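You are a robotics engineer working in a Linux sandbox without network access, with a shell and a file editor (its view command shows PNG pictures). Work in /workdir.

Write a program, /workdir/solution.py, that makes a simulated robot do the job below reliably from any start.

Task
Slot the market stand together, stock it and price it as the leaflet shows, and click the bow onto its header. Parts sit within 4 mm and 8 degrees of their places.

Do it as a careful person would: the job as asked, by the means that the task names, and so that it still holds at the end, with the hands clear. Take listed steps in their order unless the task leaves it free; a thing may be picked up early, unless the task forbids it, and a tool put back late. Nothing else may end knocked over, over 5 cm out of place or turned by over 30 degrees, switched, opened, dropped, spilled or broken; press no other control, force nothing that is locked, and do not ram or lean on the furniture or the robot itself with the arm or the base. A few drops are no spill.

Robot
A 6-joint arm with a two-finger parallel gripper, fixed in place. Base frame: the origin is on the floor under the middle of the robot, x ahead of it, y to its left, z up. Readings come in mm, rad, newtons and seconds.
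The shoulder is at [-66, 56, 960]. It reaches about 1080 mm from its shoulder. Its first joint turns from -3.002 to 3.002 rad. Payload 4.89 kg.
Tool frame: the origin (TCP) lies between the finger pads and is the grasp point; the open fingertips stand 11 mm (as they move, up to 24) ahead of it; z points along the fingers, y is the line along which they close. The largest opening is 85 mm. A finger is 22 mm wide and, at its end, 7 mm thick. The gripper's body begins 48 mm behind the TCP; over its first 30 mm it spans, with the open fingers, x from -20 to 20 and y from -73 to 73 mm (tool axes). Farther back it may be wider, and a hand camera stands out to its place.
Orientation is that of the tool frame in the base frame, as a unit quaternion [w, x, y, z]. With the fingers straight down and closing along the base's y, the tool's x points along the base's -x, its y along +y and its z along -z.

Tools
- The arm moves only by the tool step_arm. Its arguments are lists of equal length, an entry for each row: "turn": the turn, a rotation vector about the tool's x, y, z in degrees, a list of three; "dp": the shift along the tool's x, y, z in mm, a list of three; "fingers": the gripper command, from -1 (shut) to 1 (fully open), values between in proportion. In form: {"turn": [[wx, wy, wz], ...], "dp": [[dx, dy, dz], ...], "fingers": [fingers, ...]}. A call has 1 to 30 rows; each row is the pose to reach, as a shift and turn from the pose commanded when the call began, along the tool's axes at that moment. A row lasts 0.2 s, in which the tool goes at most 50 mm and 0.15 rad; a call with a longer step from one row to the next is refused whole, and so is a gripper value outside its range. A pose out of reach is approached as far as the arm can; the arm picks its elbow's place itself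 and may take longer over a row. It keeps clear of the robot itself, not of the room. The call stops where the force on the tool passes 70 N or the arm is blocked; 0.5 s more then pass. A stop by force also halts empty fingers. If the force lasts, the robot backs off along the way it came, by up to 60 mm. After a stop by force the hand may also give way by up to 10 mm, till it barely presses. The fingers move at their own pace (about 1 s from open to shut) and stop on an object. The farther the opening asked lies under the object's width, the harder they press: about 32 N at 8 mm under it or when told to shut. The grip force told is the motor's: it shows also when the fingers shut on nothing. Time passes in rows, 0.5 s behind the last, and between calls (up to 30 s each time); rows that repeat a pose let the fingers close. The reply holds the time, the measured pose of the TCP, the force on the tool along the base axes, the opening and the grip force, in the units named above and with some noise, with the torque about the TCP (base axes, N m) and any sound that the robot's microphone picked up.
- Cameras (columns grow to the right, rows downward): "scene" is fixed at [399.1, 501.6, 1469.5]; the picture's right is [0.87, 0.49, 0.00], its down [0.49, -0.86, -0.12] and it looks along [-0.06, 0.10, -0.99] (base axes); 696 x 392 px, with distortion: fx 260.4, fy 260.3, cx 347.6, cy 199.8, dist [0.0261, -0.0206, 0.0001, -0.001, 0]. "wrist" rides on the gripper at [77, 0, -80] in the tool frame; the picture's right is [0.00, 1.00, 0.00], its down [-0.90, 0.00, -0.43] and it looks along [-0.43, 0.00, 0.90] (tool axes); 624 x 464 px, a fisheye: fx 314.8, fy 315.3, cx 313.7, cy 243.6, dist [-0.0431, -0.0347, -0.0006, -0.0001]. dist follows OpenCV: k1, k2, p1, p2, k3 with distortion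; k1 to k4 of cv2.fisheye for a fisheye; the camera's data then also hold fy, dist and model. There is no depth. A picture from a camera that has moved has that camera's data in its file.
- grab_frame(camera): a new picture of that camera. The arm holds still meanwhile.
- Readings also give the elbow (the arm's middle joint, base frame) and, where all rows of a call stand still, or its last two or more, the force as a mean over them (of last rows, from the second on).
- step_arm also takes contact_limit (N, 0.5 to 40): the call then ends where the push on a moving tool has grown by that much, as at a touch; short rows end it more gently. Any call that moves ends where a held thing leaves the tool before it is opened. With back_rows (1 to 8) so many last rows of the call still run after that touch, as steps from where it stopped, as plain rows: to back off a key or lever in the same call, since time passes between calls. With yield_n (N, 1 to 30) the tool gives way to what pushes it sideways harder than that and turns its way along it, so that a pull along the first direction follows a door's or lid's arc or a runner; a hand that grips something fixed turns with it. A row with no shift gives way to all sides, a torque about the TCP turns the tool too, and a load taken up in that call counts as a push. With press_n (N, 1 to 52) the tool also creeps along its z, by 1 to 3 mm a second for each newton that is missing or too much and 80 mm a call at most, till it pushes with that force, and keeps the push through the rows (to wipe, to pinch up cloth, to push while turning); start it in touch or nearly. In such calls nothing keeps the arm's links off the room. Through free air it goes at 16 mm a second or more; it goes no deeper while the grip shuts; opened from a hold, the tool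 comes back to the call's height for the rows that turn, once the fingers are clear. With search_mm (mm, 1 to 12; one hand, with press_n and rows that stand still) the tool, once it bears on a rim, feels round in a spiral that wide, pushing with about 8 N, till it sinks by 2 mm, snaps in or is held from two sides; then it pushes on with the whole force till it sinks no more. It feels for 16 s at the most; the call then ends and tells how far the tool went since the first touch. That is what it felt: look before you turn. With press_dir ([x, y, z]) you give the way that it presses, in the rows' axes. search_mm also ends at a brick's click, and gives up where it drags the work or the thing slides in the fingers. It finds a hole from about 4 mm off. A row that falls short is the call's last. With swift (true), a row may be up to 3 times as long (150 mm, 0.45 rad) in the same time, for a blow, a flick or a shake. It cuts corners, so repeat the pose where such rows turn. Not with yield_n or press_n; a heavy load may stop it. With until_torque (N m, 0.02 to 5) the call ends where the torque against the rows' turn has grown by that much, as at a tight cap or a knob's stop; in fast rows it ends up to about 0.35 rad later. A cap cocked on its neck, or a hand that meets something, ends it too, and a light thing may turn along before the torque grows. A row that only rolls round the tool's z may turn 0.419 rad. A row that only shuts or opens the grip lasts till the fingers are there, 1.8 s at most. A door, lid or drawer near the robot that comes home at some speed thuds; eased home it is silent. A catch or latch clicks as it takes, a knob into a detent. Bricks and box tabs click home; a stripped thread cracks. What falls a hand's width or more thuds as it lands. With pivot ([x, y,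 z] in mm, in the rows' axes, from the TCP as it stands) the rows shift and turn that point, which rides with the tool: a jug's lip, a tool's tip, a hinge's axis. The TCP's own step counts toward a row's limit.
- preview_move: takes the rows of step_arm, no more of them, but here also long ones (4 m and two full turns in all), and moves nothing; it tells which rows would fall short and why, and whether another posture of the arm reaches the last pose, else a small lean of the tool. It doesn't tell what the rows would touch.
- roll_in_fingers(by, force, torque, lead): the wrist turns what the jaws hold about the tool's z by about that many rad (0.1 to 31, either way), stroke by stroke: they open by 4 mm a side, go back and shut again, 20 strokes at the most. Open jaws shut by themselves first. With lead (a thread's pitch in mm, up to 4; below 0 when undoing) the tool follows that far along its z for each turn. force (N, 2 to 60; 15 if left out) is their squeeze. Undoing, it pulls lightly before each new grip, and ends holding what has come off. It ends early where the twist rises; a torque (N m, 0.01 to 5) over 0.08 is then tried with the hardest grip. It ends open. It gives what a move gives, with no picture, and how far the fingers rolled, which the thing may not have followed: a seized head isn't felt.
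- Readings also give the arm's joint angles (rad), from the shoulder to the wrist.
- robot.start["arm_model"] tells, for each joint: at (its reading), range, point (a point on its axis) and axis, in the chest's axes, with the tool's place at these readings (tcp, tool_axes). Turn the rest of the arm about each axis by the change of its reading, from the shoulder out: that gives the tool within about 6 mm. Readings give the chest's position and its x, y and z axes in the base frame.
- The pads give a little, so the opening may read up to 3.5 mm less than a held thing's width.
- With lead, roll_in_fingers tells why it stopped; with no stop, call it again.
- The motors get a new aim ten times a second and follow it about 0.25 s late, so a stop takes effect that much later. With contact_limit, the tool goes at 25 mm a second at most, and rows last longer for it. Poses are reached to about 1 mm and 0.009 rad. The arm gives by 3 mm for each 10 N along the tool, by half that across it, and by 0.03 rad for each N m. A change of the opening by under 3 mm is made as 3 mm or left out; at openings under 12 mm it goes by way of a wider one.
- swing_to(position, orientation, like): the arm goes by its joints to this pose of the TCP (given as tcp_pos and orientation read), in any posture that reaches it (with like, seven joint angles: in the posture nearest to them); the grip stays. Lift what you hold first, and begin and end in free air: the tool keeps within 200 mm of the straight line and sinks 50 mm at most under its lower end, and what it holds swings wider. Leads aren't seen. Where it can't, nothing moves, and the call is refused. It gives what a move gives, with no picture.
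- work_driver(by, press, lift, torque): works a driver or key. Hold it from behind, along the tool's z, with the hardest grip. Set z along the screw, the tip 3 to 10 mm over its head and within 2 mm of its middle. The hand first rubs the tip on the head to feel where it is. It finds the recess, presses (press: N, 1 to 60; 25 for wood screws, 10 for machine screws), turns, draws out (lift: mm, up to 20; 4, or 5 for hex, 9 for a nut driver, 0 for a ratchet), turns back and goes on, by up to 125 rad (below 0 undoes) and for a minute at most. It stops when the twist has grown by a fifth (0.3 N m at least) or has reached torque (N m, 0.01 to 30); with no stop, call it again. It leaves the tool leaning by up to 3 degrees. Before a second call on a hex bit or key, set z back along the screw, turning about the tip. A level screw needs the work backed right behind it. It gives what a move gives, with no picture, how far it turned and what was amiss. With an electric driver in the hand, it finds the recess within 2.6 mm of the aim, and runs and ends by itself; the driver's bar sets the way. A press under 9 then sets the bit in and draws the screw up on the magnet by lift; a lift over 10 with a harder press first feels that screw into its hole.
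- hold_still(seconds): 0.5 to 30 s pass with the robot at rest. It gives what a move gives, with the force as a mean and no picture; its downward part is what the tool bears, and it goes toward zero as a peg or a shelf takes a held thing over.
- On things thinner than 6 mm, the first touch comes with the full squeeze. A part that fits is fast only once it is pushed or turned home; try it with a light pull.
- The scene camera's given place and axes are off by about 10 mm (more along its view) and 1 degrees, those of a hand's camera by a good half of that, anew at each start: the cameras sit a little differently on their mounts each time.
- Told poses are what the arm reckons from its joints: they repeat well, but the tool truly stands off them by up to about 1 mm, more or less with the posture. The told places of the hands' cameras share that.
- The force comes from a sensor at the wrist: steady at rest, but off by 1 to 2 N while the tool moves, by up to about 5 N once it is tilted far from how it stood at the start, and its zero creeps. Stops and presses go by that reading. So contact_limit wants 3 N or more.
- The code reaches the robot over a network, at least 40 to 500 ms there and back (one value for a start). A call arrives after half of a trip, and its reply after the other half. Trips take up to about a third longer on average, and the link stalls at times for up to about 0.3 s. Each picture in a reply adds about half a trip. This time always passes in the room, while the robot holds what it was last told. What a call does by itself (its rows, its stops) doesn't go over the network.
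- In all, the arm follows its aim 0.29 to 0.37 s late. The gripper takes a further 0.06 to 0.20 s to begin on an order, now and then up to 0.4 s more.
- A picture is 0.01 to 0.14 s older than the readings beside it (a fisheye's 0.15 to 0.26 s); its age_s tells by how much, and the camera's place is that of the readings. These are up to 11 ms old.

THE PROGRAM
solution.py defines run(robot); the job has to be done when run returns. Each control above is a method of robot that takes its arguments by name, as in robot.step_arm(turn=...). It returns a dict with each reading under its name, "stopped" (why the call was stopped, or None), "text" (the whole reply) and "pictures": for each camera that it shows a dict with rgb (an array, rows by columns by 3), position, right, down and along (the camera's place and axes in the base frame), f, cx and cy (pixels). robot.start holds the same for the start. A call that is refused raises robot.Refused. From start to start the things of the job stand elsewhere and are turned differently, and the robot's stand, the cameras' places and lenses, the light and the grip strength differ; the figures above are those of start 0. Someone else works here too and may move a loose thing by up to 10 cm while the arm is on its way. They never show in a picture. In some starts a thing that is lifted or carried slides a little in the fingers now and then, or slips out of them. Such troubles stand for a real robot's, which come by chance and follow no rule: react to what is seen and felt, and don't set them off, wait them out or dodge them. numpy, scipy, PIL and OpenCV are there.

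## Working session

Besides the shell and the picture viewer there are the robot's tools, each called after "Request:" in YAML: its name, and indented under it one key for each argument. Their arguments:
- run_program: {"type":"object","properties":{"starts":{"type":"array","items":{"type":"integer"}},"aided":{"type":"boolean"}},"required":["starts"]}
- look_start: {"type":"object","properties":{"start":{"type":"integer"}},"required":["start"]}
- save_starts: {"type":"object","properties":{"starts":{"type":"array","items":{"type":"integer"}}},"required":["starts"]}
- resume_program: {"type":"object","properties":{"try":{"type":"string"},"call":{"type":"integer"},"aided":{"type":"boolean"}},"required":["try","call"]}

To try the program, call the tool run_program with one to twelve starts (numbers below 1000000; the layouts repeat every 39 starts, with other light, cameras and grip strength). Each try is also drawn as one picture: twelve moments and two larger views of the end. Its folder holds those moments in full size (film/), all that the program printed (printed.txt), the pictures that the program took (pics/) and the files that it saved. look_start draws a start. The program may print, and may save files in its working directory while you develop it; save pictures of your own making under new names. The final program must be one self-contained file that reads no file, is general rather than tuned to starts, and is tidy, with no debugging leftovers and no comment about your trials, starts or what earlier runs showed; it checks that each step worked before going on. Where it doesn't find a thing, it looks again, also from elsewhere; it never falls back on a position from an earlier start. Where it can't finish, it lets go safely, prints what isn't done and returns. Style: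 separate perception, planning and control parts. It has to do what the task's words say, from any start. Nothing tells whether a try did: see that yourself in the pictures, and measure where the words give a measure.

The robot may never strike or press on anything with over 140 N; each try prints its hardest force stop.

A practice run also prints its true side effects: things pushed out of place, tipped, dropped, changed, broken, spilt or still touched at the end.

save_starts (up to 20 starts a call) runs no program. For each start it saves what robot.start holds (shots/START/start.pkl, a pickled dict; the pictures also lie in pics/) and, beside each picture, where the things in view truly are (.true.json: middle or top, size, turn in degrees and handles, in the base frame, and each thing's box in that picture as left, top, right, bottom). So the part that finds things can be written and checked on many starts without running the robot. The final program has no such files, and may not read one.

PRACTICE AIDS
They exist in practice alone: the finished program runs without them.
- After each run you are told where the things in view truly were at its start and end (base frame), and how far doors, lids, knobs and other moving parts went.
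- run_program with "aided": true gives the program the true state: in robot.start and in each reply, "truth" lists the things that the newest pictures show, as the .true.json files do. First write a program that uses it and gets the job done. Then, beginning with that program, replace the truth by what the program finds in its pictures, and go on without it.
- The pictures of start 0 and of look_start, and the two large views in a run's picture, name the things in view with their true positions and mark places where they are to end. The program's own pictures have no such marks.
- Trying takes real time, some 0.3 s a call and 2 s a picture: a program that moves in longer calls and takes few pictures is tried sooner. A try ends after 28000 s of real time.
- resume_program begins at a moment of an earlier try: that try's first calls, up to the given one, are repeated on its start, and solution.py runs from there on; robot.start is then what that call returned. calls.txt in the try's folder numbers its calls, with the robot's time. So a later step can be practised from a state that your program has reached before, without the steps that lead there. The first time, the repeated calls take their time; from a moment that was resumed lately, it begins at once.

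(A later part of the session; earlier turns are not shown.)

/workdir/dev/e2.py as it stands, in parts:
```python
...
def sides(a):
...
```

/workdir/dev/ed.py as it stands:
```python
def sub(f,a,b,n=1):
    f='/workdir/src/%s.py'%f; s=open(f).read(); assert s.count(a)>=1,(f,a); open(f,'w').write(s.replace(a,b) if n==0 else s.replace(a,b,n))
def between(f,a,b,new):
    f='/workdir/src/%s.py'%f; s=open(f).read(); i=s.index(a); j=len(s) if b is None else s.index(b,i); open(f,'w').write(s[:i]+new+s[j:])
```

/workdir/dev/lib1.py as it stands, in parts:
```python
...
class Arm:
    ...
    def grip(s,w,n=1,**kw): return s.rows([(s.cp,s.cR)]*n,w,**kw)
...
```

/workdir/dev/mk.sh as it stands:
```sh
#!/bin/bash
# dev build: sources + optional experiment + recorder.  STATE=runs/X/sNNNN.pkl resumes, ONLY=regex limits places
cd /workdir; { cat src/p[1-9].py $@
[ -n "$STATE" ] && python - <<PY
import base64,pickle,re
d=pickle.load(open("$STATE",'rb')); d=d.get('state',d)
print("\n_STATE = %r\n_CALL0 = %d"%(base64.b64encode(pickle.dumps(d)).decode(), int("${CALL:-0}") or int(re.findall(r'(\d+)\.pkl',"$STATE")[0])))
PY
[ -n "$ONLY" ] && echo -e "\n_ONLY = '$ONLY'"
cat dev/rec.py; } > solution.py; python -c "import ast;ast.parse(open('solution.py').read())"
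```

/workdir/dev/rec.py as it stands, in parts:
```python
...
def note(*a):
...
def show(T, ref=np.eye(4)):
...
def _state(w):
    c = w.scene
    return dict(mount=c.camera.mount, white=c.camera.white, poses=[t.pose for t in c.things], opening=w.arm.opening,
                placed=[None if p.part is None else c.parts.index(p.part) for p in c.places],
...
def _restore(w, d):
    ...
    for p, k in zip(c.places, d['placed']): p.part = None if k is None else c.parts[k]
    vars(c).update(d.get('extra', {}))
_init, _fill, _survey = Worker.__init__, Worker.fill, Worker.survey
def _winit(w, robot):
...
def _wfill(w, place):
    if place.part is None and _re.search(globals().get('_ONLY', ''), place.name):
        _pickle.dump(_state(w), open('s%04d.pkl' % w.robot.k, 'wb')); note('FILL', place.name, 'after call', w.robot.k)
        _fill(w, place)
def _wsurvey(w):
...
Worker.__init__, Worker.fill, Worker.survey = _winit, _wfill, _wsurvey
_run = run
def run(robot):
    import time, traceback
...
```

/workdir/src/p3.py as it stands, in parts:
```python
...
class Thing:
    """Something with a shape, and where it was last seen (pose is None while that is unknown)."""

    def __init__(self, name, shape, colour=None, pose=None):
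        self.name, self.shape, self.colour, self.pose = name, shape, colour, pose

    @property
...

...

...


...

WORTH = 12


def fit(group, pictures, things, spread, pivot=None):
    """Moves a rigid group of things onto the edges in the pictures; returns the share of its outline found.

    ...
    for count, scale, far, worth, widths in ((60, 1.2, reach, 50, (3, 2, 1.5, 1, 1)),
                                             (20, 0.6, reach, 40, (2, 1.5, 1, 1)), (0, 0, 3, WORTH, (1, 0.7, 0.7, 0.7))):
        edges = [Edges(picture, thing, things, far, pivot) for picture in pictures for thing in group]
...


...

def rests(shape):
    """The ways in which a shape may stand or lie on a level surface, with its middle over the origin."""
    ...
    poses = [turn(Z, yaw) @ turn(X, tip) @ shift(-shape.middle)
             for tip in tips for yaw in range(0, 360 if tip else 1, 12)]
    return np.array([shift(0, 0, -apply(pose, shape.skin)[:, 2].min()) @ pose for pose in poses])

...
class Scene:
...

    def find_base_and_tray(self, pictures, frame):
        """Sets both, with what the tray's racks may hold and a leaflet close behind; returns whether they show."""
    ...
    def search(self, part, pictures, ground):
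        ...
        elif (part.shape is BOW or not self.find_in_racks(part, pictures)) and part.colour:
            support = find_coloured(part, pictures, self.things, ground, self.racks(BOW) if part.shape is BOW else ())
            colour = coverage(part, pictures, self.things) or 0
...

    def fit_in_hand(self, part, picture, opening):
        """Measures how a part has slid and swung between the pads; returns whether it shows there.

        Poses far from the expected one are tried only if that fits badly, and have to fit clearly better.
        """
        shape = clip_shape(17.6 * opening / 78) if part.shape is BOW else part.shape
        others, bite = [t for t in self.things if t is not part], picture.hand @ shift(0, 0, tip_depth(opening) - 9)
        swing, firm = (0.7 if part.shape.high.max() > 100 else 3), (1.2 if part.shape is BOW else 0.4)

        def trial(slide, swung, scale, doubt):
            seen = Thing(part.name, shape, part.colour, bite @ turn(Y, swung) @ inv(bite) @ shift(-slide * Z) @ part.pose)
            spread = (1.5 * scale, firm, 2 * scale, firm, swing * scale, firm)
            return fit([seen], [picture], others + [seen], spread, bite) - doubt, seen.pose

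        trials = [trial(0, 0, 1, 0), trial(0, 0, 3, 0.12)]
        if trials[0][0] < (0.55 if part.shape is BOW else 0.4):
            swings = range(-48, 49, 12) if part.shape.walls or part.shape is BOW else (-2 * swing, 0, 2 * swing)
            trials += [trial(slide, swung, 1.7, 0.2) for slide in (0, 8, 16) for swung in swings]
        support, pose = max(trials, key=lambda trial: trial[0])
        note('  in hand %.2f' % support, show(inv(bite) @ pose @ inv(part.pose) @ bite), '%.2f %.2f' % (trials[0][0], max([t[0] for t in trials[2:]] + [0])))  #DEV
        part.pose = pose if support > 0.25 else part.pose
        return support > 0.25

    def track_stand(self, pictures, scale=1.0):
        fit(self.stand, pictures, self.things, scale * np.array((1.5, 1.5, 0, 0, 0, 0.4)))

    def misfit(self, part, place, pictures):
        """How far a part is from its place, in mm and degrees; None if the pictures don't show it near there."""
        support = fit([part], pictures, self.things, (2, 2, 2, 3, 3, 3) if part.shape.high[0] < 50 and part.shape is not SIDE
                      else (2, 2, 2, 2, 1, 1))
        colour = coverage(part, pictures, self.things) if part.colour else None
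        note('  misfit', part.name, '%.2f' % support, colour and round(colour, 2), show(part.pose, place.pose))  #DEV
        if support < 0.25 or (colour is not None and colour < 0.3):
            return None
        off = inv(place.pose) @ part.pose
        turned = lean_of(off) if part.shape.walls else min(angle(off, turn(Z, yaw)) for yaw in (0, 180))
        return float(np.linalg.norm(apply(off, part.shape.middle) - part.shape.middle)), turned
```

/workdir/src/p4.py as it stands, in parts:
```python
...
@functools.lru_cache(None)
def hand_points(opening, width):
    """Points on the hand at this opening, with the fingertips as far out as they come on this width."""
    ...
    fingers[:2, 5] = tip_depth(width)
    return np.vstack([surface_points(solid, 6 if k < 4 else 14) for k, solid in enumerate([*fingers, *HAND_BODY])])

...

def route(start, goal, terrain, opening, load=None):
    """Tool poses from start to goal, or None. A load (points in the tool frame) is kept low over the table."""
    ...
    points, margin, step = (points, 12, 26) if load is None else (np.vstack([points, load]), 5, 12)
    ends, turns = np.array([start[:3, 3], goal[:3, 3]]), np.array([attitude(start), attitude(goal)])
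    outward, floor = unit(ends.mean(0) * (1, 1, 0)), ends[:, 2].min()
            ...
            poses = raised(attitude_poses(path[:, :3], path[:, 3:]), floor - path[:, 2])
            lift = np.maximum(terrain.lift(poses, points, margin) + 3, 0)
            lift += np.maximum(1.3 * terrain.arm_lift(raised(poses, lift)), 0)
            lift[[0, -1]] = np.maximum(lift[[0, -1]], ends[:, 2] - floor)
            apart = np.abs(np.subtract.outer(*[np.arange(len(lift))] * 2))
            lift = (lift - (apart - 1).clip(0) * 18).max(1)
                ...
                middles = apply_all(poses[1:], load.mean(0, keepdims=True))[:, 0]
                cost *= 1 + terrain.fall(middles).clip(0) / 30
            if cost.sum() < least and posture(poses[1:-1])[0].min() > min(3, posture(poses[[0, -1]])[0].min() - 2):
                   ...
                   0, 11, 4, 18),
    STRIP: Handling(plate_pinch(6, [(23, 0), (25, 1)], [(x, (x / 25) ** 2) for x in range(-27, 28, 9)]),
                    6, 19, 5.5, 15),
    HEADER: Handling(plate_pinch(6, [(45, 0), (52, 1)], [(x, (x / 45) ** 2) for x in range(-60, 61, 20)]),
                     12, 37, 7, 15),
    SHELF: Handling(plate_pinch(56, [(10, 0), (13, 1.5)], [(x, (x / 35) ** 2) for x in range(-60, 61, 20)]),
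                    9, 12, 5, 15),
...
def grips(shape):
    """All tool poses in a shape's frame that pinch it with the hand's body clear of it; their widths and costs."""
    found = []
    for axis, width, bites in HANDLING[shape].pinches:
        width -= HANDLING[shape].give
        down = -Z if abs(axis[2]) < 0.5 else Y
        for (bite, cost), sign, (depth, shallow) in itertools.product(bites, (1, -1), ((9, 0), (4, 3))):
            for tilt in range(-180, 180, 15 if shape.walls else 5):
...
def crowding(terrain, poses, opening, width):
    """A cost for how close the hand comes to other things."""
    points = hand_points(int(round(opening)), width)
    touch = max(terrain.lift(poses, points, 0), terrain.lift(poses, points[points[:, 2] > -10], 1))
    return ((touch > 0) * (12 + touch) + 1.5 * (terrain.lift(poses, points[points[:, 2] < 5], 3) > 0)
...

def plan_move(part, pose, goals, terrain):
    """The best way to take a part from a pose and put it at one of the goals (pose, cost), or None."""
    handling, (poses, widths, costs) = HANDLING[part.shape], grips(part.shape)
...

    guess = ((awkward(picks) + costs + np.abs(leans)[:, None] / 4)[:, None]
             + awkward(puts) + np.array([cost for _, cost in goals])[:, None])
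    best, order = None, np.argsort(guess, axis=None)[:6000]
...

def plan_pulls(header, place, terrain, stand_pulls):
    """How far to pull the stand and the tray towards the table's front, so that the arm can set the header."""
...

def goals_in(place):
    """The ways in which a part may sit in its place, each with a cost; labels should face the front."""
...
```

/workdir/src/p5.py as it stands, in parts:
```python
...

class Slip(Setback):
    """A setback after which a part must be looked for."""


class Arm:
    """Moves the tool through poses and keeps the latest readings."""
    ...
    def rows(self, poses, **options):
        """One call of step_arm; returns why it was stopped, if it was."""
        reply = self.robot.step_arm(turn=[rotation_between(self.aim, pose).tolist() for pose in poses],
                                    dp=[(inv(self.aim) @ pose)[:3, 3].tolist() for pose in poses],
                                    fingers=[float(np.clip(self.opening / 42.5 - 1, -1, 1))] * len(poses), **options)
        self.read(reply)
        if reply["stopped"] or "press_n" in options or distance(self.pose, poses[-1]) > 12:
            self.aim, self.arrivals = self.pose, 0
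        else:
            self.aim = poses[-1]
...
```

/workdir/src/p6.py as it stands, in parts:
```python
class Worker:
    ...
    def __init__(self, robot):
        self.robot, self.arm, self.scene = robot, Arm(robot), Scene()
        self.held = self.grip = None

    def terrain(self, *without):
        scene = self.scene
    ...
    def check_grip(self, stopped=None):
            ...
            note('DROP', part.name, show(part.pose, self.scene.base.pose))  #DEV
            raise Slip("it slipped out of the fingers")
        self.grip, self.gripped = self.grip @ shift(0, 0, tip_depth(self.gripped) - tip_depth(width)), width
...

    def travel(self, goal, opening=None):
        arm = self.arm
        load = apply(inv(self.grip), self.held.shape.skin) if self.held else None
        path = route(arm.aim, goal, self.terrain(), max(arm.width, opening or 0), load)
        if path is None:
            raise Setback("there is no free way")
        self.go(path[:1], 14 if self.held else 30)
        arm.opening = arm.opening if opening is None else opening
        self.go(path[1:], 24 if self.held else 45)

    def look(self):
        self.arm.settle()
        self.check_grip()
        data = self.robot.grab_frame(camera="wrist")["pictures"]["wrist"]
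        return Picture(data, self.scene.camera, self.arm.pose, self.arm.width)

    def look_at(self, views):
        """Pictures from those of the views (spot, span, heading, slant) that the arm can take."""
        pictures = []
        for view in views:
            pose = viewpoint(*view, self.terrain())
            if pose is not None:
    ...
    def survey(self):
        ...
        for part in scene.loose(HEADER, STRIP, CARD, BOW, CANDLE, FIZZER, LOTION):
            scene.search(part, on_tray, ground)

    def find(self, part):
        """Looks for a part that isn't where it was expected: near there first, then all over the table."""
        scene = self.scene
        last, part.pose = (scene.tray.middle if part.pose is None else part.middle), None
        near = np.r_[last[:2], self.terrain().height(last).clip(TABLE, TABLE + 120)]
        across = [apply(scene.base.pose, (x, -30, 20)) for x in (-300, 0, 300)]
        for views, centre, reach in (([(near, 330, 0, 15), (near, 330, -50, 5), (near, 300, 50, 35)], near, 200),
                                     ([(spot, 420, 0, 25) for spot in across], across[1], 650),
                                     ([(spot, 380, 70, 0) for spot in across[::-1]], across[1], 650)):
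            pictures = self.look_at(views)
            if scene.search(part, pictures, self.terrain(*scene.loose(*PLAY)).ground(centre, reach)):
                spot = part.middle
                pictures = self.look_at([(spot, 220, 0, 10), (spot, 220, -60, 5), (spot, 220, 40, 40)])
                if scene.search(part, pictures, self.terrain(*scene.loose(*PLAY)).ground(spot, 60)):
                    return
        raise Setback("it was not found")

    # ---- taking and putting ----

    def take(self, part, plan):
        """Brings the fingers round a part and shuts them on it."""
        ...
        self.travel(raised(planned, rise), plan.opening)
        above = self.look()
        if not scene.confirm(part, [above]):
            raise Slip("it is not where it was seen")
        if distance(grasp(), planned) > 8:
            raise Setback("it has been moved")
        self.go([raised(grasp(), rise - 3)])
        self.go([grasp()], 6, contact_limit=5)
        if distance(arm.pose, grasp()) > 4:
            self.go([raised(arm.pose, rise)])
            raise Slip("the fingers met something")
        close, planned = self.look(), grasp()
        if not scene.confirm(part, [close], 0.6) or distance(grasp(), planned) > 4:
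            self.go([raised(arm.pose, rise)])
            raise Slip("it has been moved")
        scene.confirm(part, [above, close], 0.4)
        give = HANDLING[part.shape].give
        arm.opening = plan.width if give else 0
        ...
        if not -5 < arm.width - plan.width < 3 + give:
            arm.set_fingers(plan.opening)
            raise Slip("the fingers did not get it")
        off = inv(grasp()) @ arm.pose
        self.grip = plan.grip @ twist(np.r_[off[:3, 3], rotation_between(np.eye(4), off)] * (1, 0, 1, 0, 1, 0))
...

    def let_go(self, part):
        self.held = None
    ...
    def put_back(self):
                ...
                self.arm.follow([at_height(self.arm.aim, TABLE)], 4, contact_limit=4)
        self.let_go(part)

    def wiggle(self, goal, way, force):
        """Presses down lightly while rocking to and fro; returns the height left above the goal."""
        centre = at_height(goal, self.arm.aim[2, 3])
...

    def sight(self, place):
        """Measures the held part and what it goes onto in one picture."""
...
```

```bash
cd /workdir && cp -r src src_bak_034 && cat > /tmp/e.py <<'E'
exec(open('/workdir/dev/ed.py').read())
# ---------- perception
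sub('p3','''    """Something with a shape, and where it was last seen (pose is None while that is unknown)."""

    def __init__(self, name, shape, colour=None, pose=None):
        self.name, self.shape, self.colour, self.pose = name, shape, colour, pose
''','''    """Something with a shape, and where it was last seen (None if nowhere); it is astray once it has left there."""

    def __init__(self, name, shape, colour=None, pose=None):
        self.name, self.shape, self.colour, self.pose, self.astray = name, shape, colour, pose, False
''')
sub('p3',"WORTH = 12\n\n\n","")
sub('p3',"(0, 0, 3, WORTH, (1, 0.7, 0.7, 0.7))","(0, 0, 3, 12, (1, 0.7, 0.7, 0.7))")
between('p3',"    def fit_in_hand(","    def track_stand(",'''    def fit_in_hand(self, part, picture, opening):
        """Measures how a part has slid and swung between the pads; returns the share of its outline found.

        A pose far from the expected one has to fit clearly better to be believed.
        """
        shape = clip_shape(17.6 * opening / 78) if part.shape is BOW else part.shape
        others, bite = [t for t in self.things if t is not part], picture.hand @ shift(0, 0, tip_depth(opening) - 9)
        swing, trials = 0.7 if part.shape.high.max() > 100 else 3, []
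        for slide, scale, doubt in ((0, 1, 0), (0, 3, 0.12), (8, 1.7, 0.18), (16, 1.7, 0.18)):
            if not slide or trials[0][0] < 0.42:
                seen = Thing(part.name, shape, part.colour, shift(-slide * Z) @ part.pose)
                spread = (1.5 * scale, 0.4, 2 * scale, 0.4, swing * scale, 0.4)
                trials.append((fit([seen], [picture], others + [seen], spread, bite), doubt, seen.pose))
        support, _, pose = max(trials, key=lambda trial: trial[0] - trial[1])
        note('  in hand %.2f' % support, show(inv(bite) @ pose @ inv(part.pose) @ bite), *['%.2f' % t[0] for t in trials])  #DEV
        part.pose = pose if support > 0.25 else part.pose
        return support

    def audit(self, pictures, held=None):
        """Marks the goods and cards whose colour is gone from where they stood; returns whether there are any."""
        for part in self.parts:
            if (part.shape.walls or part.shape is CARD) and part.pose is not None and part is not held:
                colour = coverage(part, pictures, self.things)
                if colour is not None and colour < 0.22:
                    note('SET astray', part.name, colour)  #DEV
                    self.lose(part)
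        return any(part.astray for part in self.parts)

    def lose(self, part):
        part.astray = True
        for place in self.places:
            place.part = None if place.part is part else place.part

    @property
    def tray_load(self):
        """The tray and the loose parts on it."""
        return [self.tray] + [part for part in self.loose(*PLAY) if part.pose is not None
                              and (np.abs(apply(inv(self.tray.pose), part.middle)[:2]) < TRAY.high[:2] + 5).all()]

    def track_tray(self, pictures):
        """Follows the tray, with what it holds, if the pictures clearly show it elsewhere."""
        seen, trials = Thing("tray", TRAY), []
        things = [t for t in self.things if t is not self.tray] + [seen]
        for x, y in ((0, 0), *itertools.product((-30, 0, 30), repeat=2)):
            if not trials or trials[0][0] < 0.4:
                seen.pose = self.tray.pose @ shift(x, y, 0)
                support = fit([seen], pictures, things, (12, 12, 0, 0, 0, 3) if trials else (2, 2, 0, 0, 0, 0.5))
                trials.append((support - 0.15 * bool(trials), seen.pose))
        support, pose = max(trials, key=lambda trial: trial[0])
        note('  tray', np.array([t[0] for t in trials]) * 100, show(pose, self.tray.pose))  #DEV
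        if support > 0.3 and (distance(pose, self.tray.pose) > 4 or angle(pose, self.tray.pose) > 2):
            motion = pose @ inv(self.tray.pose)
            for thing in self.tray_load:
                thing.pose = motion @ thing.pose

''')
sub('p3',"""self.racks(BOW) if part.shape is BOW else ())""","""self.sockets(part.shape))""")
sub('p3',"""    def find_base_and_tray(self""",'''    def sockets(self, shape):
        """The free places in the stand that a shape fits into, and for the bow its stub."""
        return [place.pose for place in self.places
                if (place.shape is shape or place.shape.walls and shape.walls) and place.part is None
                and all(support.part for support in place.supports)] + (self.racks(BOW) if shape is BOW else [])

    def find_base_and_tray(self''')
# ---------- planning
sub('p4','''def hand_points(opening, width):''','''def hand_points(opening, width, spacing=14):''')
sub('p4',"surface_points(solid, 6 if k < 4 else 14) for k, solid in enumerate([*fingers, *HAND_BODY])])",
 "surface_points(solid, 6) for solid in fingers[:4]] + [surface_points(solid, spacing) for solid in fingers[4:]]\n                     + [surface_points(solid, 14) for solid in HAND_BODY])")
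sub('p4',"points = hand_points(int(round(opening)), width)\n","points = hand_points(int(round(opening)), width, 5)\n")
between('p4',"def route(","    ends, turns =",'''def route(start, goal, terrain, opening, load=None, sag=0):
    """Tool poses from start to goal, or None.

    A load (points in the tool frame) is kept low over the table, but so high that it may sag by so much.
    """
    points = hand_points(int(opening), int(opening))
    margin, step = (12, 26) if load is None else (5, 12)
''')
sub('p4',"""            lift = np.maximum(terrain.lift(poses, points, margin) + 3, 0)
""","""            lift = np.maximum(terrain.lift(poses, points, margin) + 3, 0)
            if load is not None:
                lift = np.maximum(lift, terrain.lift(poses, load, margin) + 3 + sag)
""")
sub('p4',"cost *= 1 + terrain.fall(middles).clip(0) / 30","cost *= 1 + terrain.fall(middles).clip(0) / 70")
sub('p4',"""                     12, 37, 7, 15),""","""                     6, 37, 7, 15),""")
sub('p4','''def plan_move(part, pose, goals, terrain):
    """The best way to take a part from a pose and put it at one of the goals (pose, cost), or None."""''',
'''def plan_move(part, pose, goals, terrain, failed=()):
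    """The best way to take a part from a pose and put it at one of the goals (pose, cost), or None.

    Tool poses like those from which taking has failed are avoided.
    """''')
sub('p4',"""    guess = ((awkward(picks) + costs + np.abs(leans)[:, None] / 4)[:, None]
""","""    tried = sum(4 * (np.abs((picks - tool)[..., :3, :] * (50, 50, 50, 1)).max((-1, -2)) < 7) for tool in failed)
    guess = ((awkward(picks) + costs + tried + np.abs(leans)[:, None] / 4)[:, None]
""")
between('p4',"def plan_pulls(","def goals_in(",'''def plan_pulls(board, place, terrain, stand_pulls):
    """How far to pull the stand and the tray towards the table's front, so that the arm can set a board."""
    trials = []
    for stand, tray in sorted(itertools.product(stand_pulls, (0, 25, 50, 80)), key=lambda pair: pair[0] + 2 * pair[1]):
        trouble = (stand + 2 * tray) / 10
        if not trials or trouble < min(trials)[0]:
            plan = plan_move(board, board.pose @ shift(0, -tray, 0), [(place.pose @ shift(0, -stand, 0), 0)], terrain)
            trials.append((trouble + (plan.cost if plan else 100), stand, tray))
    note('pulls', board.name, [(round(float(c), 1), s, t) for c, s, t in trials])  #DEV
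    return min(trials)[1:]


def plan_regrip(part, goals, tray, terrain, failed):
    """A move to a free spot on the tray, standing or lying, from where a part gets to its goals; or None."""
    spots = apply(tray.pose, [(x, y, 8) for x in range(-60, 121, 10) for y in range(-100, 91, 10)])
    room = sum(terrain.height(spots, margin) < TABLE + 10 for margin in (25, 32, 40, 50, 60))
    stops = []
    for spot in scattered(spots[room == room.max()], 2) if room.max() else ():
        for rest in rests(part.shape, 45):
            pose = shift(spot) @ turn(Z, yaw_of(tray.pose)) @ rest
            onward = plan_move(part, pose, goals, terrain)
            spins = range(0, 360, 30) if part.shape.walls else (0,)
            stops += [(pose @ turn(Z, spin), onward.cost) for spin in spins if onward]
    return plan_move(part, part.pose, stops, terrain, failed) if stops else None


''')
sub('p3',"def rests(shape):","def rests(shape, step=12):")
sub('p3',"range(0, 360 if tip else 1, 12)]","range(0, 360 if tip else 1, step)]")
sub('p5',"""class Slip(Setback):
    \"\"\"A setback after which a part must be looked for.\"\"\"


""","")
sub('p5',"""        reply = self.robot.step_arm(turn=[rotation_between(self.aim, pose).tolist() for pose in poses],
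                                    dp=[(inv(self.aim) @ pose)[:3, 3].tolist() for pose in poses],
                                    fingers=[float(np.clip(self.opening / 42.5 - 1, -1, 1))] * len(poses), **options)
""","""        try:
            reply = self.robot.step_arm(turn=[rotation_between(self.aim, pose).tolist() for pose in poses],
                                        dp=[(inv(self.aim) @ pose)[:3, 3].tolist() for pose in poses],
                                        fingers=[float(np.clip(self.opening / 42.5 - 1, -1, 1))] * len(poses), **options)
        except self.robot.Refused as refusal:
            raise Setback(f"a move was refused ({refusal})")
""")

# ---------- worker
sub('p6',"""        self.held = self.grip = None

""","""        self.held = self.grip = self.gripped = self.origin = self.tray_home = None
        self.failed_grasps = []

""")
sub('p6',"""            raise Slip("it slipped out of the fingers")""","""            self.scene.lose(part)
            raise Setback("it slipped out of the fingers")""")
between('p6',"    def travel(self","    def look(self)",'''    def travel(self, goal, opening=None):
        """Goes over everything to a pose. A held part comes down at the end as gently as if it might touch."""
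        arm, terrain = self.arm, self.terrain()
        load = apply(inv(self.grip), self.held.shape.skin) if self.held else None
        for sag in (14, 7, 0) if self.held else (0,):
            path = route(arm.aim, goal, terrain, max(arm.width, opening or 0), load, sag)
            if path is not None:
                break
        else:
            raise Setback("there is no free way")
        if self.held:
            self.go(path[:1], 14)
            self.go(path[1:-1], 24)
            if self.go(path[-1:], 6, contact_limit=8):
                raise Setback("it met something on the way")
        else:
            self.go(path[:1], 30)
            arm.opening = arm.opening if opening is None else opening
            self.go(path[1:], 45)

''')
sub('p6',"""            scene.search(part, on_tray, ground)

""","""            scene.search(part, on_tray, ground)
        self.tray_home = scene.tray.pose

""")
between('p6',"    def find(self, part):","    # ---- taking and putting ----",'''    def find(self, part):
        """Looks for a part that isn't where it was expected: near there first, then all over the table."""
        scene = self.scene
        last = scene.tray.middle if part.pose is None else part.middle
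        near = np.r_[last[:2], self.terrain(part).height(last).clip(TABLE, TABLE + 120)]
        across = [apply(scene.base.pose, (x, -30, 20)) for x in (-300, 0, 300)]
        for views, centre, reach in (([(near, 330, 0, 15), (near, 330, -50, 5), (near, 300, 50, 35)], near, 200),
                                     ([(spot, 420, 0, 25) for spot in across], across[1], 650),
                                     ([(spot, 380, 70, 0) for spot in across[::-1]], across[1], 650)):
            pictures = self.look_at(views)
            part.pose, part.astray = None, False
            scene.track_tray(pictures)
            scene.audit(pictures)
            if scene.search(part, pictures, self.terrain(*scene.loose(*PLAY)).ground(centre, reach)):
                spot = part.middle
                pictures = self.look_at([(spot, 220, 0, 10), (spot, 220, -60, 5), (spot, 220, 40, 40)])
                if scene.search(part, pictures, self.terrain(*scene.loose(*PLAY)).ground(spot, 60)):
                    return

''')
between('p6',"        above = self.look()","        give = HANDLING[part.shape].give",'''        above = self.look()
        if not scene.confirm(part, [above]):
            scene.lose(part)
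            raise Setback("it is not where it was seen")
        if distance(grasp(), planned) > 8 or scene.audit([above], part):
            raise Setback("things have been moved")
        self.go([raised(grasp(), rise - 3)])
        self.go([grasp()], 6, contact_limit=5)
        if distance(arm.pose, grasp()) > 4:
            self.failed_grasps.append(grasp())
            self.back_out(part, rise, "the fingers met something")
        close, planned = self.look(), grasp()
        if not scene.confirm(part, [close], 0.6) or distance(grasp(), planned) > 4:
            self.back_out(part, rise, "it has been moved")
        scene.confirm(part, [above, close], 0.4)
''')
sub('p6',"""            arm.set_fingers(plan.opening)
            raise Slip("the fingers did not get it")
""","""            self.failed_grasps.append(grasp())
            arm.set_fingers(plan.opening)
            self.back_out(part, rise, "the fingers did not get it")
""")
sub('p6',"""    def let_go(self, part):""","""    def back_out(self, part, rise, reason):
        self.scene.lose(part)
        self.go([raised(self.arm.pose, rise)])
        raise Setback(reason)

    def let_go(self, part):""")
sub('p6',"""        self.let_go(part)

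    def wiggle""","""        self.let_go(part)
        self.scene.lose(part)

    def wiggle""")
between('p6',"    def sight(self, place):",None,'''    def sight(self, place=None, least=0.0):
        """Measures the held part, and what it goes onto, in one picture; so much of its outline has to show."""
        picture, scene, part = self.look(), self.scene, self.held
        if scene.fit_in_hand(part, picture, self.arm.width) < least:
            raise Setback("it has shifted in the fingers")
        self.grip = inv(part.pose) @ self.arm.pose
        if place:
            before = place.pose
            scene.track_stand([picture], 0.5)
            for support in place.supports:
                scene.confirm(support.part, [picture], 0.25)
            note('  place moved', show(place.pose, before))  #DEV

    def hover(self, goal, height):
        """Comes to rest over a goal, feeling its way there, and ends with a small step down."""
        if self.go([raised(goal, height + 1)], 6, contact_limit=6):
            self.go([raised(self.arm.aim, 6)], 6)
        self.arm.settle()
        self.go([raised(self.arm.aim, -1)])

    def seat(self, place, variant):
        """Feels the held part into its place and pushes it home."""
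        handling = HANDLING[place.shape]
        for attempt, (x, y) in enumerate([(0, 0), (0, 0), (0, 1.5), (0, -1.5), (1.5, 0), (-1.5, 0), (0, 3), (0, -3)]):
            if attempt % 3 == 1:
                self.sight(place)
            goal = place.pose @ shift(x, y, 0) @ variant @ self.grip
            self.hover(goal, handling.entry + 4)
            left = self.lower(goal, 4)
            note('  seat', attempt, 'left %.1f' % left, self.arm.force)  #DEV
            for way in (place.pose[:3, 1], place.pose[:3, 0]):
                if left > handling.home:
                    left = self.wiggle(goal, 2.5 * way, 4)
                    note('    wiggle %.1f' % left, self.arm.force)  #DEV
            if left < handling.home + 4.5:
                left = self.lower(goal, handling.push - 4)
                note('    firm %.1f' % left, self.arm.force)  #DEV
            if left < handling.home + 0.4 * attempt:
                return
            self.go([raised(self.arm.aim, max(handling.entry - left, 0) + 6)], 10)
        raise Setback("it does not go into its place")

    def click(self, place, variant):
        """Probes for the header's edge with the bow's clip, and pushes till the clip snaps."""
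        handling, snaps = HANDLING[BOW], self.arm.snaps
        for attempt, y in enumerate((0, 0, 1.3, -1.3, 2.6, -2.6, 3.9, -3.9, 5.2, -5.2)):
            if attempt % 3 == 1:
                self.sight(place, 0.3)
            goal = place.pose @ shift(0, y, 0) @ variant @ self.grip
            self.hover(goal, handling.entry + 4)
            left = self.lower(goal, 3)
            note('  seat', attempt, 'left %.1f' % left, self.arm.force)  #DEV
            if handling.home < left < handling.entry - 1:
                left = self.wiggle(goal, 2 * place.pose[:3, 1], 4)
                note('    wiggle %.1f' % left, self.arm.force)  #DEV
            for along in (0, 0, 1.5, -1.5, 3, -3) if left < handling.entry - 3 else ():
                if self.arm.snaps == snaps:
                    spot = shift(along * place.pose[:3, 0]) @ goal
                    self.go([at_height(self.arm.aim, goal[2, 3] + left + 2), raised(spot, left + 2)], 4)
                    left = max(self.lower(spot, handling.push), 1)
                    note('    firm %.1f' % (self.arm.pose[2, 3] - goal[2, 3]), self.arm.force, 'click', along)  #DEV
            if self.arm.snaps > snaps:
                return
            self.go([raised(self.arm.aim, max(handling.entry - left, 0) + 6)], 10)
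        raise Setback("it does not click on")

    def slide(self, handle, group, way):
        """Slides a group of things over the table by one of them."""
        plan = plan_move(handle, handle.pose, [(shift(way) @ handle.pose, 0)], self.terrain(handle), self.failed_grasps)
        if plan is None:
            raise Setback("there is no way to take it")
        note('PULL', handle.name, way, 'cost %.1f' % plan.cost)  #DEV
        self.take(handle, plan)
        start, poses, self.held = self.arm.pose, [thing.pose for thing in group], None
        self.arm.follow([shift(way) @ start], 4, contact_limit=25)
        for thing, pose in zip(group, poses):
            thing.pose = shift((self.arm.pose - start)[:3, 3] * (1, 1, 0)) @ pose
        self.let_go(handle)
        spot, before = group[0].middle, group[0].pose
        pictures = self.look_at([(spot, 330, 0, 15), (spot, 330, -60, 10)])
        for scale in (4, 1):
            support = fit(group, pictures, self.scene.things, scale * np.array((1.5, 1.5, 0, 0, 0, 0.5)))
        note('  pulled', support, show(group[0].pose, poses[0]), show(group[0].pose, before))  #DEV

    def bring_within_reach(self, place):
        """Before a place is filled, pulls the stand by a shelf or the tray by a card holder, if a board needs that."""
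        scene, by_stand = self.scene, place.shape is SHELF
        wanted = next(other for other in scene.places if other.shape is (HEADER if by_stand else place.shape))
        [board], terrain = scene.loose(wanted.shape), Terrain(scene.base, scene.tray, [scene.leaflet])
        if not any(distance(board.pose, scene.tray.pose @ rack) < 12 for rack in RACKS[board.shape] if board.pose is not None):
            return
        stand, tray = plan_pulls(board, wanted, terrain, (0, 20, 40) if by_stand else (0,))
        if by_stand and stand:
            self.slide(scene.stand[-1], scene.stand, -stand * scene.base.pose[:3, 1])
        elif not by_stand and tray:
            self.slide(scene.tray, scene.tray_load, -tray * scene.tray.pose[:3, 1])

    def return_tray(self):
        way = (self.tray_home - self.scene.tray.pose)[:3, 3]
        if np.linalg.norm(way) > 30:
            self.slide(self.scene.tray, self.scene.tray_load, way)

    def move(self, part, plan, place, wary):
        """Takes a part and puts it at the plan's goal, which is in a place or (with None) on a free spot.

        While wary, a part that can't be made out between the fingers is not carried on.
        """
        note('MOVE', part.name, 'cost %.1f' % plan.cost, apply(plan.grip, [0, 0, tip_depth(plan.width)]).round(), plan.lean, plan.opening, attitude(plan.goal @ plan.grip).round(), '' if place else 'REST')  #DEV
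        entry, variant = HANDLING[part.shape].entry, place and inv(place.pose) @ plan.goal
        least = wary * (0.45 if part.shape is BOW else 0.3 if part.shape.walls else 0)
        self.take(part, plan)
        up = (part.pose @ leaning(plan.lean))[:3, 2] if plan.lean else Z
        self.go([shift(16 * up) @ self.arm.aim], 6)
        self.sight()
        over = raised(plan.goal @ self.grip, entry + 18)
        self.travel(over if posture(over)[0] > 4 else raised(over, -10))
        self.sight(place, least)
        if place is None:
            self.lower(plan.goal @ self.grip, 4)
        elif part.shape is BOW:
            self.click(place, variant)
        else:
            self.seat(place, variant)
        self.let_go(part)
        part.pose = place.pose @ variant if place else plan.goal

    def inspect(self, part, place):
        """Whether a part sits in its place, as seen from the front or, if that leaves a doubt, from more sides."""
        span = 200 if part.shape.high[0] < 50 and part.shape is not SIDE else 300
        scene, expected, pictures = self.scene, part.pose, []
        for views in ([(0, 40)], [(-60, 15), (50, 30)]):
            part.pose = expected
            pictures += self.look_at([(part.middle, span, *view) for view in views])
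            scene.track_stand(pictures)
            misfit = scene.misfit(part, place, pictures)
            if misfit and (part.shape is BOW or misfit[0] < 3.4 and misfit[1] < 7):
                part.pose = expected
                scene.confirm(part, pictures, 0.4)
                scene.audit(pictures, part)
                return True
        if misfit is None:
            scene.lose(part)
        return False

    def choose(self, place, parts):
        """The part to move next, its plan, and the place that this fills, unless it is only set down for a new grip."""
        failed, goals = self.failed_grasps, goals_in(place)
        moves = [(plan_move(part, part.pose, goals, self.terrain(part), failed), part, place) for part in parts]
        for part in parts:
            if part.shape not in RACKS and all(plan is None or plan.cost > 14 for plan, *_ in moves):
                moves.append((plan_regrip(part, goals, self.scene.tray, self.terrain(part), failed), part, None))
        moves = [move for move in moves if move[0]]
        if not moves:
            raise Setback("there is no way to take it")
        return min(moves, key=lambda move: move[0].cost)

    def try_to_fill(self, place, wary):
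        scene = self.scene
        parts = [part for part in scene.loose(place.shape) if part.colour == place.colour]
        for part in sorted(scene.parts, key=lambda part: part not in parts):
            if part.astray or part in parts and (part.pose is None or lean_of(part.pose) > 15):
                self.find(part)
        parts = [part for part in parts if part.pose is not None]
        if not parts:
            raise Setback("it was not found")
        for part in parts:
            if part.shape is not BOW and distance(part.pose, place.pose) < 3 and self.inspect(part, place):
                place.part = part
                return
        plan, part, target = self.choose(place, parts)
        self.move(part, plan, target, wary)
        if target and self.inspect(part, place):
            place.part = part

    def persist(self, name, step, tries, done=lambda: True):
        """Repeats a step, given the number of the try, till it is done; returns why it isn't, else None."""
        reasons = []
        for attempt in range(tries):
            try:
                step(attempt)
                if done():
                    return None
                reasons.append("it does not sit right")
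            except Setback as setback:
                reasons.append(str(setback))
                if self.held:
                    self.put_back()
            note('SET', name, reasons[-1])  #DEV
            if reasons.count("it was not found") + reasons.count("there is no way to take it") > 1:
                break
        return reasons[-1]

    def fill(self, place):
        """Gets a fitting part into a place; returns why that failed, else None."""
        self.failed_grasps = []
        if place.shape in (STRIP, HEADER) or place.name == "middle shelf":
            self.persist("reach", lambda _: self.bring_within_reach(place), 2)
        return self.persist(place.name, lambda attempt: self.try_to_fill(place, attempt < 2), 8, lambda: place.part)

    def review(self):
        """Looks the stand over from three sides, and empties the places whose goods or cards have been upset."""
        scene, spot = self.scene, apply(self.scene.base.pose, (0, 0, 110))
        pictures = self.look_at([(spot, 300, -50, 20), (spot, 300, 40, 30), (spot, 300, 0, 50)])
        scene.track_stand(pictures, 2)
        for place in scene.places:
            if place.part and (place.shape.walls or place.shape is CARD):
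                part, expected = place.part, place.part.pose
                misfit = scene.misfit(part, place, pictures)
                if not misfit or misfit[0] > 3.4 or misfit[1] > 7:
                    part.pose, place.part = expected, None

    def build(self):
        """Fills the places in the leaflet's order; returns what is left undone, with the reasons."""
        places, undone = self.scene.places, {}
        for _ in range(2):
            for _ in range(2 * len(places)):
                place = next((p for p in places if p.part is None and p.name not in undone), None)
                if place is None:
                    break
                reason = self.fill(place) if all(s.part for s in place.supports) else "what it rests on is missing"
                if reason:
                    undone[place.name] = reason
            self.persist("review", lambda _: self.review(), 2)
            if all(place.part for place in places):
                break
        self.persist("tray", lambda _: self.return_tray(), 3)
        return {place.name: undone.get(place.name, "it does not sit right") for place in places if place.part is None}


def run(robot):
    worker = Worker(robot)
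    reason = worker.persist("survey", lambda _: worker.survey(), 3)
    undone = {"the whole stand": reason} if reason else worker.build()
    for name, reason in undone.items():
        print(f"Not done: {name}, as {reason}.")
        note('SET not done', name, reason)  #DEV
''')
s=open('dev/rec.py').read()
s=s.replace("""    if place.part is None and _re.search(globals().get('_ONLY', ''), place.name):
        _pickle.dump(_state(w), open('s%04d.pkl' % w.robot.k, 'wb')); note('FILL', place.name, 'after call', w.robot.k)
        _fill(w, place)""","""    if not _re.search(globals().get('_ONLY', ''), place.name): return 'skipped'
    _pickle.dump(_state(w), open('s%04d.pkl' % w.robot.k, 'wb')); note('FILL', place.name, 'after call', w.robot.k)
    return _fill(w, place)""")
s=s.replace("opening=w.arm.opening,","opening=w.arm.opening, home=w.tray_home, astray=[t.astray for t in c.things],")
s=s.replace("    vars(c).update(d.get('extra', {}))\n","    w.tray_home = d.get('home', c.tray.pose)\n    for t, a in zip(c.things, d.get('astray', ())): t.astray = a\n")
s=s.replace("""_run = run
""","""_review = Worker.review
def _wreview(w):
    if '_ONLY' not in globals(): note('final review'); _review(w)
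Worker.review = _wreview
_run = run
""")
open('dev/rec.py','w').write(s)
E
python /tmp/e.py; dev/mk.sh; cat dev/t9.py | head -40; python dev/t26.py 034_start1220 034_start1351 | grep "strip 0"
```

```text
exec(open('dev/dims.py').read().split("\nif __name__")[0])
def tl(T): a=attitude(T); return '(%d,%d,%d)'%tuple(a)
for n in map(int,sys.argv[1:]):
    W=world(n); B=W['base'].pose; v=round((B[:3,3]@V+133-33)/50)*50+33
    W['leaf']=Thing('leaflet',LEAFLET,None,shift(U*(B[:3,3]@U-215)+V*v+TABLE*Z)@turn(Z,-45)); A=list(W.values())
    S=B@shift(0,0,7); sh=sorted([k for k in W if 'shelf' in k],key=lambda k:W[k].pose[:3,3]@V)
    J=[('side0',S@shift(-112,0,0)),('side1',S@shift(112,0,0)),('strip',S@shift(0,STRIP_Y,14))]+[(k,S@shift(0,y,z)) for k,y,z in zip(sh,SHELF_Y,STEP_Z)]
    for y,z,r,cs in zip(SHELF_Y,STEP_Z,(-76,-10,56),('pink blue yellow','green orange purple','blue pink green')): J+=[(c+str(r),S@shift(x,y,z+4)) for x,c in zip(WELL_X,cs.split())]
    J+=[('card'+c,S@shift(CARD_X,y+CARD_Y,z+4)) for c,y,z in zip('yellow green blue'.split(),SHELF_Y,STEP_Z)]+[('header',S@shift(0,103,194.5))]
    W['bow']=Thing('bow',BOW,'pink',W['tray'].pose@shift(STUB)@shift(0,0,8.3)@turn(Z,90)); A.append(W['bow']); J.append(('bow',S@shift(0,103,246)))
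    print('layout',n)
    for k,G in J:
        t=W[k]; t0=time.time(); T=Terrain(W['base'],W['tray'],[a for a in A if a is not t]); p=plan_move(t,t.pose,[(G,0)]+([(G@turn(Z,180),0)] if k=='bow' else []),T); t1=time.time()
        if p is None: print('  ',k,'NONE')
        else:
            pk=t.pose@leaning(p.lean)@p.grip; pt=p.goal@p.grip; r=route(raised(pk,15),raised(pt,HANDLING[t.shape].entry+6),T,p.width,apply(inv(p.grip),t.shape.skin))
            if os.environ.get('ALL') or p.cost>(5 if k!='strip' or n==16 else 8) or r is None: print('  ',k,'c%.1f'%p.cost,apply(p.grip,[0,0,tip_depth(p.width)]).round(),'lean',p.lean,'o%d'%p.opening,tl(pk),tl(pt),'route',None if r is None else (len(r),round(r[:,2,3].max()-r[-1,2,3])),'%.1f %.1f'%(t1-t0,time.time()-t1))
        if k=='header' and (p is None or p.cost>3):
            o=''
            for d in (15,30,45):
                for a in A:
                    if a.name in('base','side','shelf','lotion','candle','fizzer','card'): a.pose=shift(-15*V)@a.pose
                T=Terrain(W['base'],W['tray'],[a for a in A if a is not t]); q=plan_move(t,t.pose,[(shift(-d*V)@G,0)],T); o+=' %d:'%d+(' none' if q is None else 'c%.1f l%d x%d %s'%(q.cost,q.lean,apply(q.grip,[0,0,15])[0],tl(q.goal@q.grip)))
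            print('     ',o)
        t.pose=G
034_start1220 strip 0 0 ('c8.4', array([-9.,  0., 21.]), 6, 23, '(5,0,-94)', 116, 178)
034_start1351 strip 0 0 ('c8.3', array([-9.,  0., 21.]), 6, 23, '(5,0,-90)', 135, 189)
```

```bash
cd /workdir && cat > /tmp/e.py <<'E'
exec(open('/workdir/dev/ed.py').read())
sub('p4',"((9, 0), (4, 3))","((9, 0), (4, 4.5))")
sub('p6',"""    # ---- taking and putting ----
""",'''    def round_up(self, wanted=()):
        """Finds the parts that are astray, and those of the wanted ones that are missing or lie at a slant."""
        for part in [*wanted, *(part for part in self.scene.parts if part not in wanted)]:
            if part.astray or part in wanted and (part.pose is None or lean_of(part.pose) > 15):
                self.find(part)

    # ---- taking and putting ----
''')
sub('p6',"""        for part in sorted(scene.parts, key=lambda part: part not in parts):
            if part.astray or part in parts and (part.pose is None or lean_of(part.pose) > 15):
                self.find(part)
""","""        self.round_up(parts)
""")
between('p6',"        [board], terrain = scene.loose(wanted.shape)","        elif not by_stand and tray:","""        boards, shelves = scene.loose(wanted.shape), [part for part in scene.stand if part.shape is SHELF]
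        self.round_up(boards)
        if not boards or boards[0].pose is None or lean_of(boards[0].pose) > 15:
            return
        terrain = Terrain(scene.base, scene.tray, [scene.leaflet])
        stand, tray = plan_pulls(boards[0], wanted, terrain, (0, 20, 40) if by_stand and shelves else (0,))
        if stand:
            self.slide(shelves[0], scene.stand, -stand * scene.base.pose[:3, 1])
""")
sub('p6',"""        way = (self.tray_home - self.scene.tray.pose)[:3, 3]
        if np.linalg.norm(way) > 30:
""","""        way = (self.tray_home - self.scene.tray.pose)[:3, 3]
        if np.linalg.norm(way) > 30:
            self.round_up()
""")
E
python /tmp/e.py; dev/mk.sh; python dev/t26.py 034_start1220 034_start1351 | grep "strip 0"; python - <<'E'
exec(open('/workdir/dev/tv.py').read())
for run in sorted(glob.glob('runs/034*')):
    c=scene_at(sorted(glob.glob(run+'/s0*.pkl'))[2]); T=Terrain(c.base,c.tray,[c.leaflet]); t0=time.time()
    plan_pulls(c.parts[2],c.places[2],T,(0,)); plan_pulls(c.parts[-2],c.places[-2],T,(0,20,40)); print(run,time.time()-t0)
E
```

```text
034_start1220 strip 0 0 ('c9.9', array([-9.,  0., 21.]), 6, 23, '(5,0,-94)', 116, 178)
034_start1351 strip 0 0 ('c9.8', array([-9.,  0., 21.]), 6, 23, '(5,0,-90)', 135, 189)
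pulls name strip [(100.0, 0, 0), (7.3, 0, 25)]
pulls header [(100.0, 0, 0), (102.0, 20, 0), (104.0, 40, 0), (105.0, 0, 25), (107.0, 20, 25), (109.0, 40, 25), (110.0, 0, 50), (112.0, 20, 50), (114.0, 40, 50), (116.0, 0, 80), (118.0, 20, 80), (25.0, 40, 80)]
runs/034_start1201 1.6432387828826904
pulls name strip [(0.5, 0, 0)]
pulls header [(1.4, 0, 0)]
runs/034_start1220 0.03799915313720703
pulls name strip [(0.5, 0, 0)]
pulls header [(0.5, 0, 0)]
runs/034_start1270 0.030720233917236328
pulls name strip [(0.5, 0, 0)]
pulls header [(0.5, 0, 0)]
runs/034_start1315 0.03182721138000488
pulls name strip [(0.4, 0, 0)]
pulls header [(1.3, 0, 0)]
runs/034_start1351 0.07250189781188965
pulls name strip [(0.5, 0, 0)]
pulls header [(0.5, 0, 0)]
runs/034_start1401 0.02952408790588379
pulls name strip [(1.2, 0, 0)]
pulls header [(100.0, 0, 0), (102.0, 20, 0), (7.9, 40, 0), (105.0, 0, 25), (11.5, 20, 25)]
runs/034_start1442 0.28966522216796875
pulls name strip [(0.4, 0, 0)]
pulls header [(0.5, 0, 0)]
runs/034_start1452 0.02956843376159668
pulls name strip [(0.6, 0, 0)]
pulls header [(100.0, 0, 0), (102.0, 20, 0), (7.5, 40, 0), (105.0, 0, 25), (11.9, 20, 25)]
runs/034_start1502 0.28654909133911133
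pulls name strip [(1.3, 0, 0)]
pulls header [(100.0, 0, 0), (9.1, 20, 0), (8.0, 40, 0), (11.3, 0, 25), (10.9, 20, 25)]
runs/034_start1551 0.2282261848449707
```

```bash
cd /workdir && cat > /tmp/e.py <<'E'
exec(open('/workdir/dev/ed.py').read())
sub('p4',"[(23, 0), (25, 1)]","[(23, 0), (25, 0.5), (27, 1.5), (28, 2.5)]")
E
python /tmp/e.py; dev/mk.sh; python dev/t26.py 034_start1220 034_start1351 034_start1270 034_start1442| grep "strip 0"
```

```text
034_start1220 strip 0 0 ('c8.7', array([ 0.,  0., 23.]), 0, 20, '(0,0,-94)', 86, 176)
034_start1351 strip 0 0 ('c8.6', array([ 0.,  0., 23.]), 0, 20, '(0,0,-91)', 124, 188)
034_start1270 strip 0 0 ('c8.8', array([ 1.,  0., 18.]), 6, 12, '(5,-4,-94)', 128, 186)
034_start1442 strip 0 0 ('c8.9', array([ 1.,  0., 18.]), 6, 12, '(6,-3,79)', 44, 146)
```

```bash
cd /workdir && cat > /tmp/e.py <<'E'
exec(open('/workdir/dev/ed.py').read())
sub('p4',"""    found = []
    for axis, width, bites in HANDLING[shape].pinches:""","""    found, depths = [], [(9, 0)] + [(4, 3)] * bool(shape.walls or shape is BOW)
    for axis, width, bites in HANDLING[shape].pinches:""")
sub('p4',"(1, -1), ((9, 0), (4, 4.5)))","(1, -1), depths)")
sub('p4',"[(10, 0), (13, 1.5)]","[(10, 0), (13, 1.5), (16, 4)]")
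E
python /tmp/e.py; dev/mk.sh; python dev/t26.py 034_start1220 034_start1351 034_start1270 034_start1442| grep "strip 0"
```

```text
034_start1220 strip 0 0 ('c8.8', array([ 1.,  0., 18.]), 6, 12, '(6,-4,-94)', 116, 180)
034_start1351 strip 0 0 ('c8.7', array([ 1.,  0., 18.]), 6, 12, '(5,-4,-91)', 137, 192)
034_start1270 strip 0 0 ('c8.8', array([ 1.,  0., 18.]), 6, 12, '(5,-4,-94)', 128, 186)
034_start1442 strip 0 0 ('c8.9', array([ 1.,  0., 18.]), 6, 12, '(6,-3,79)', 44, 146)
```

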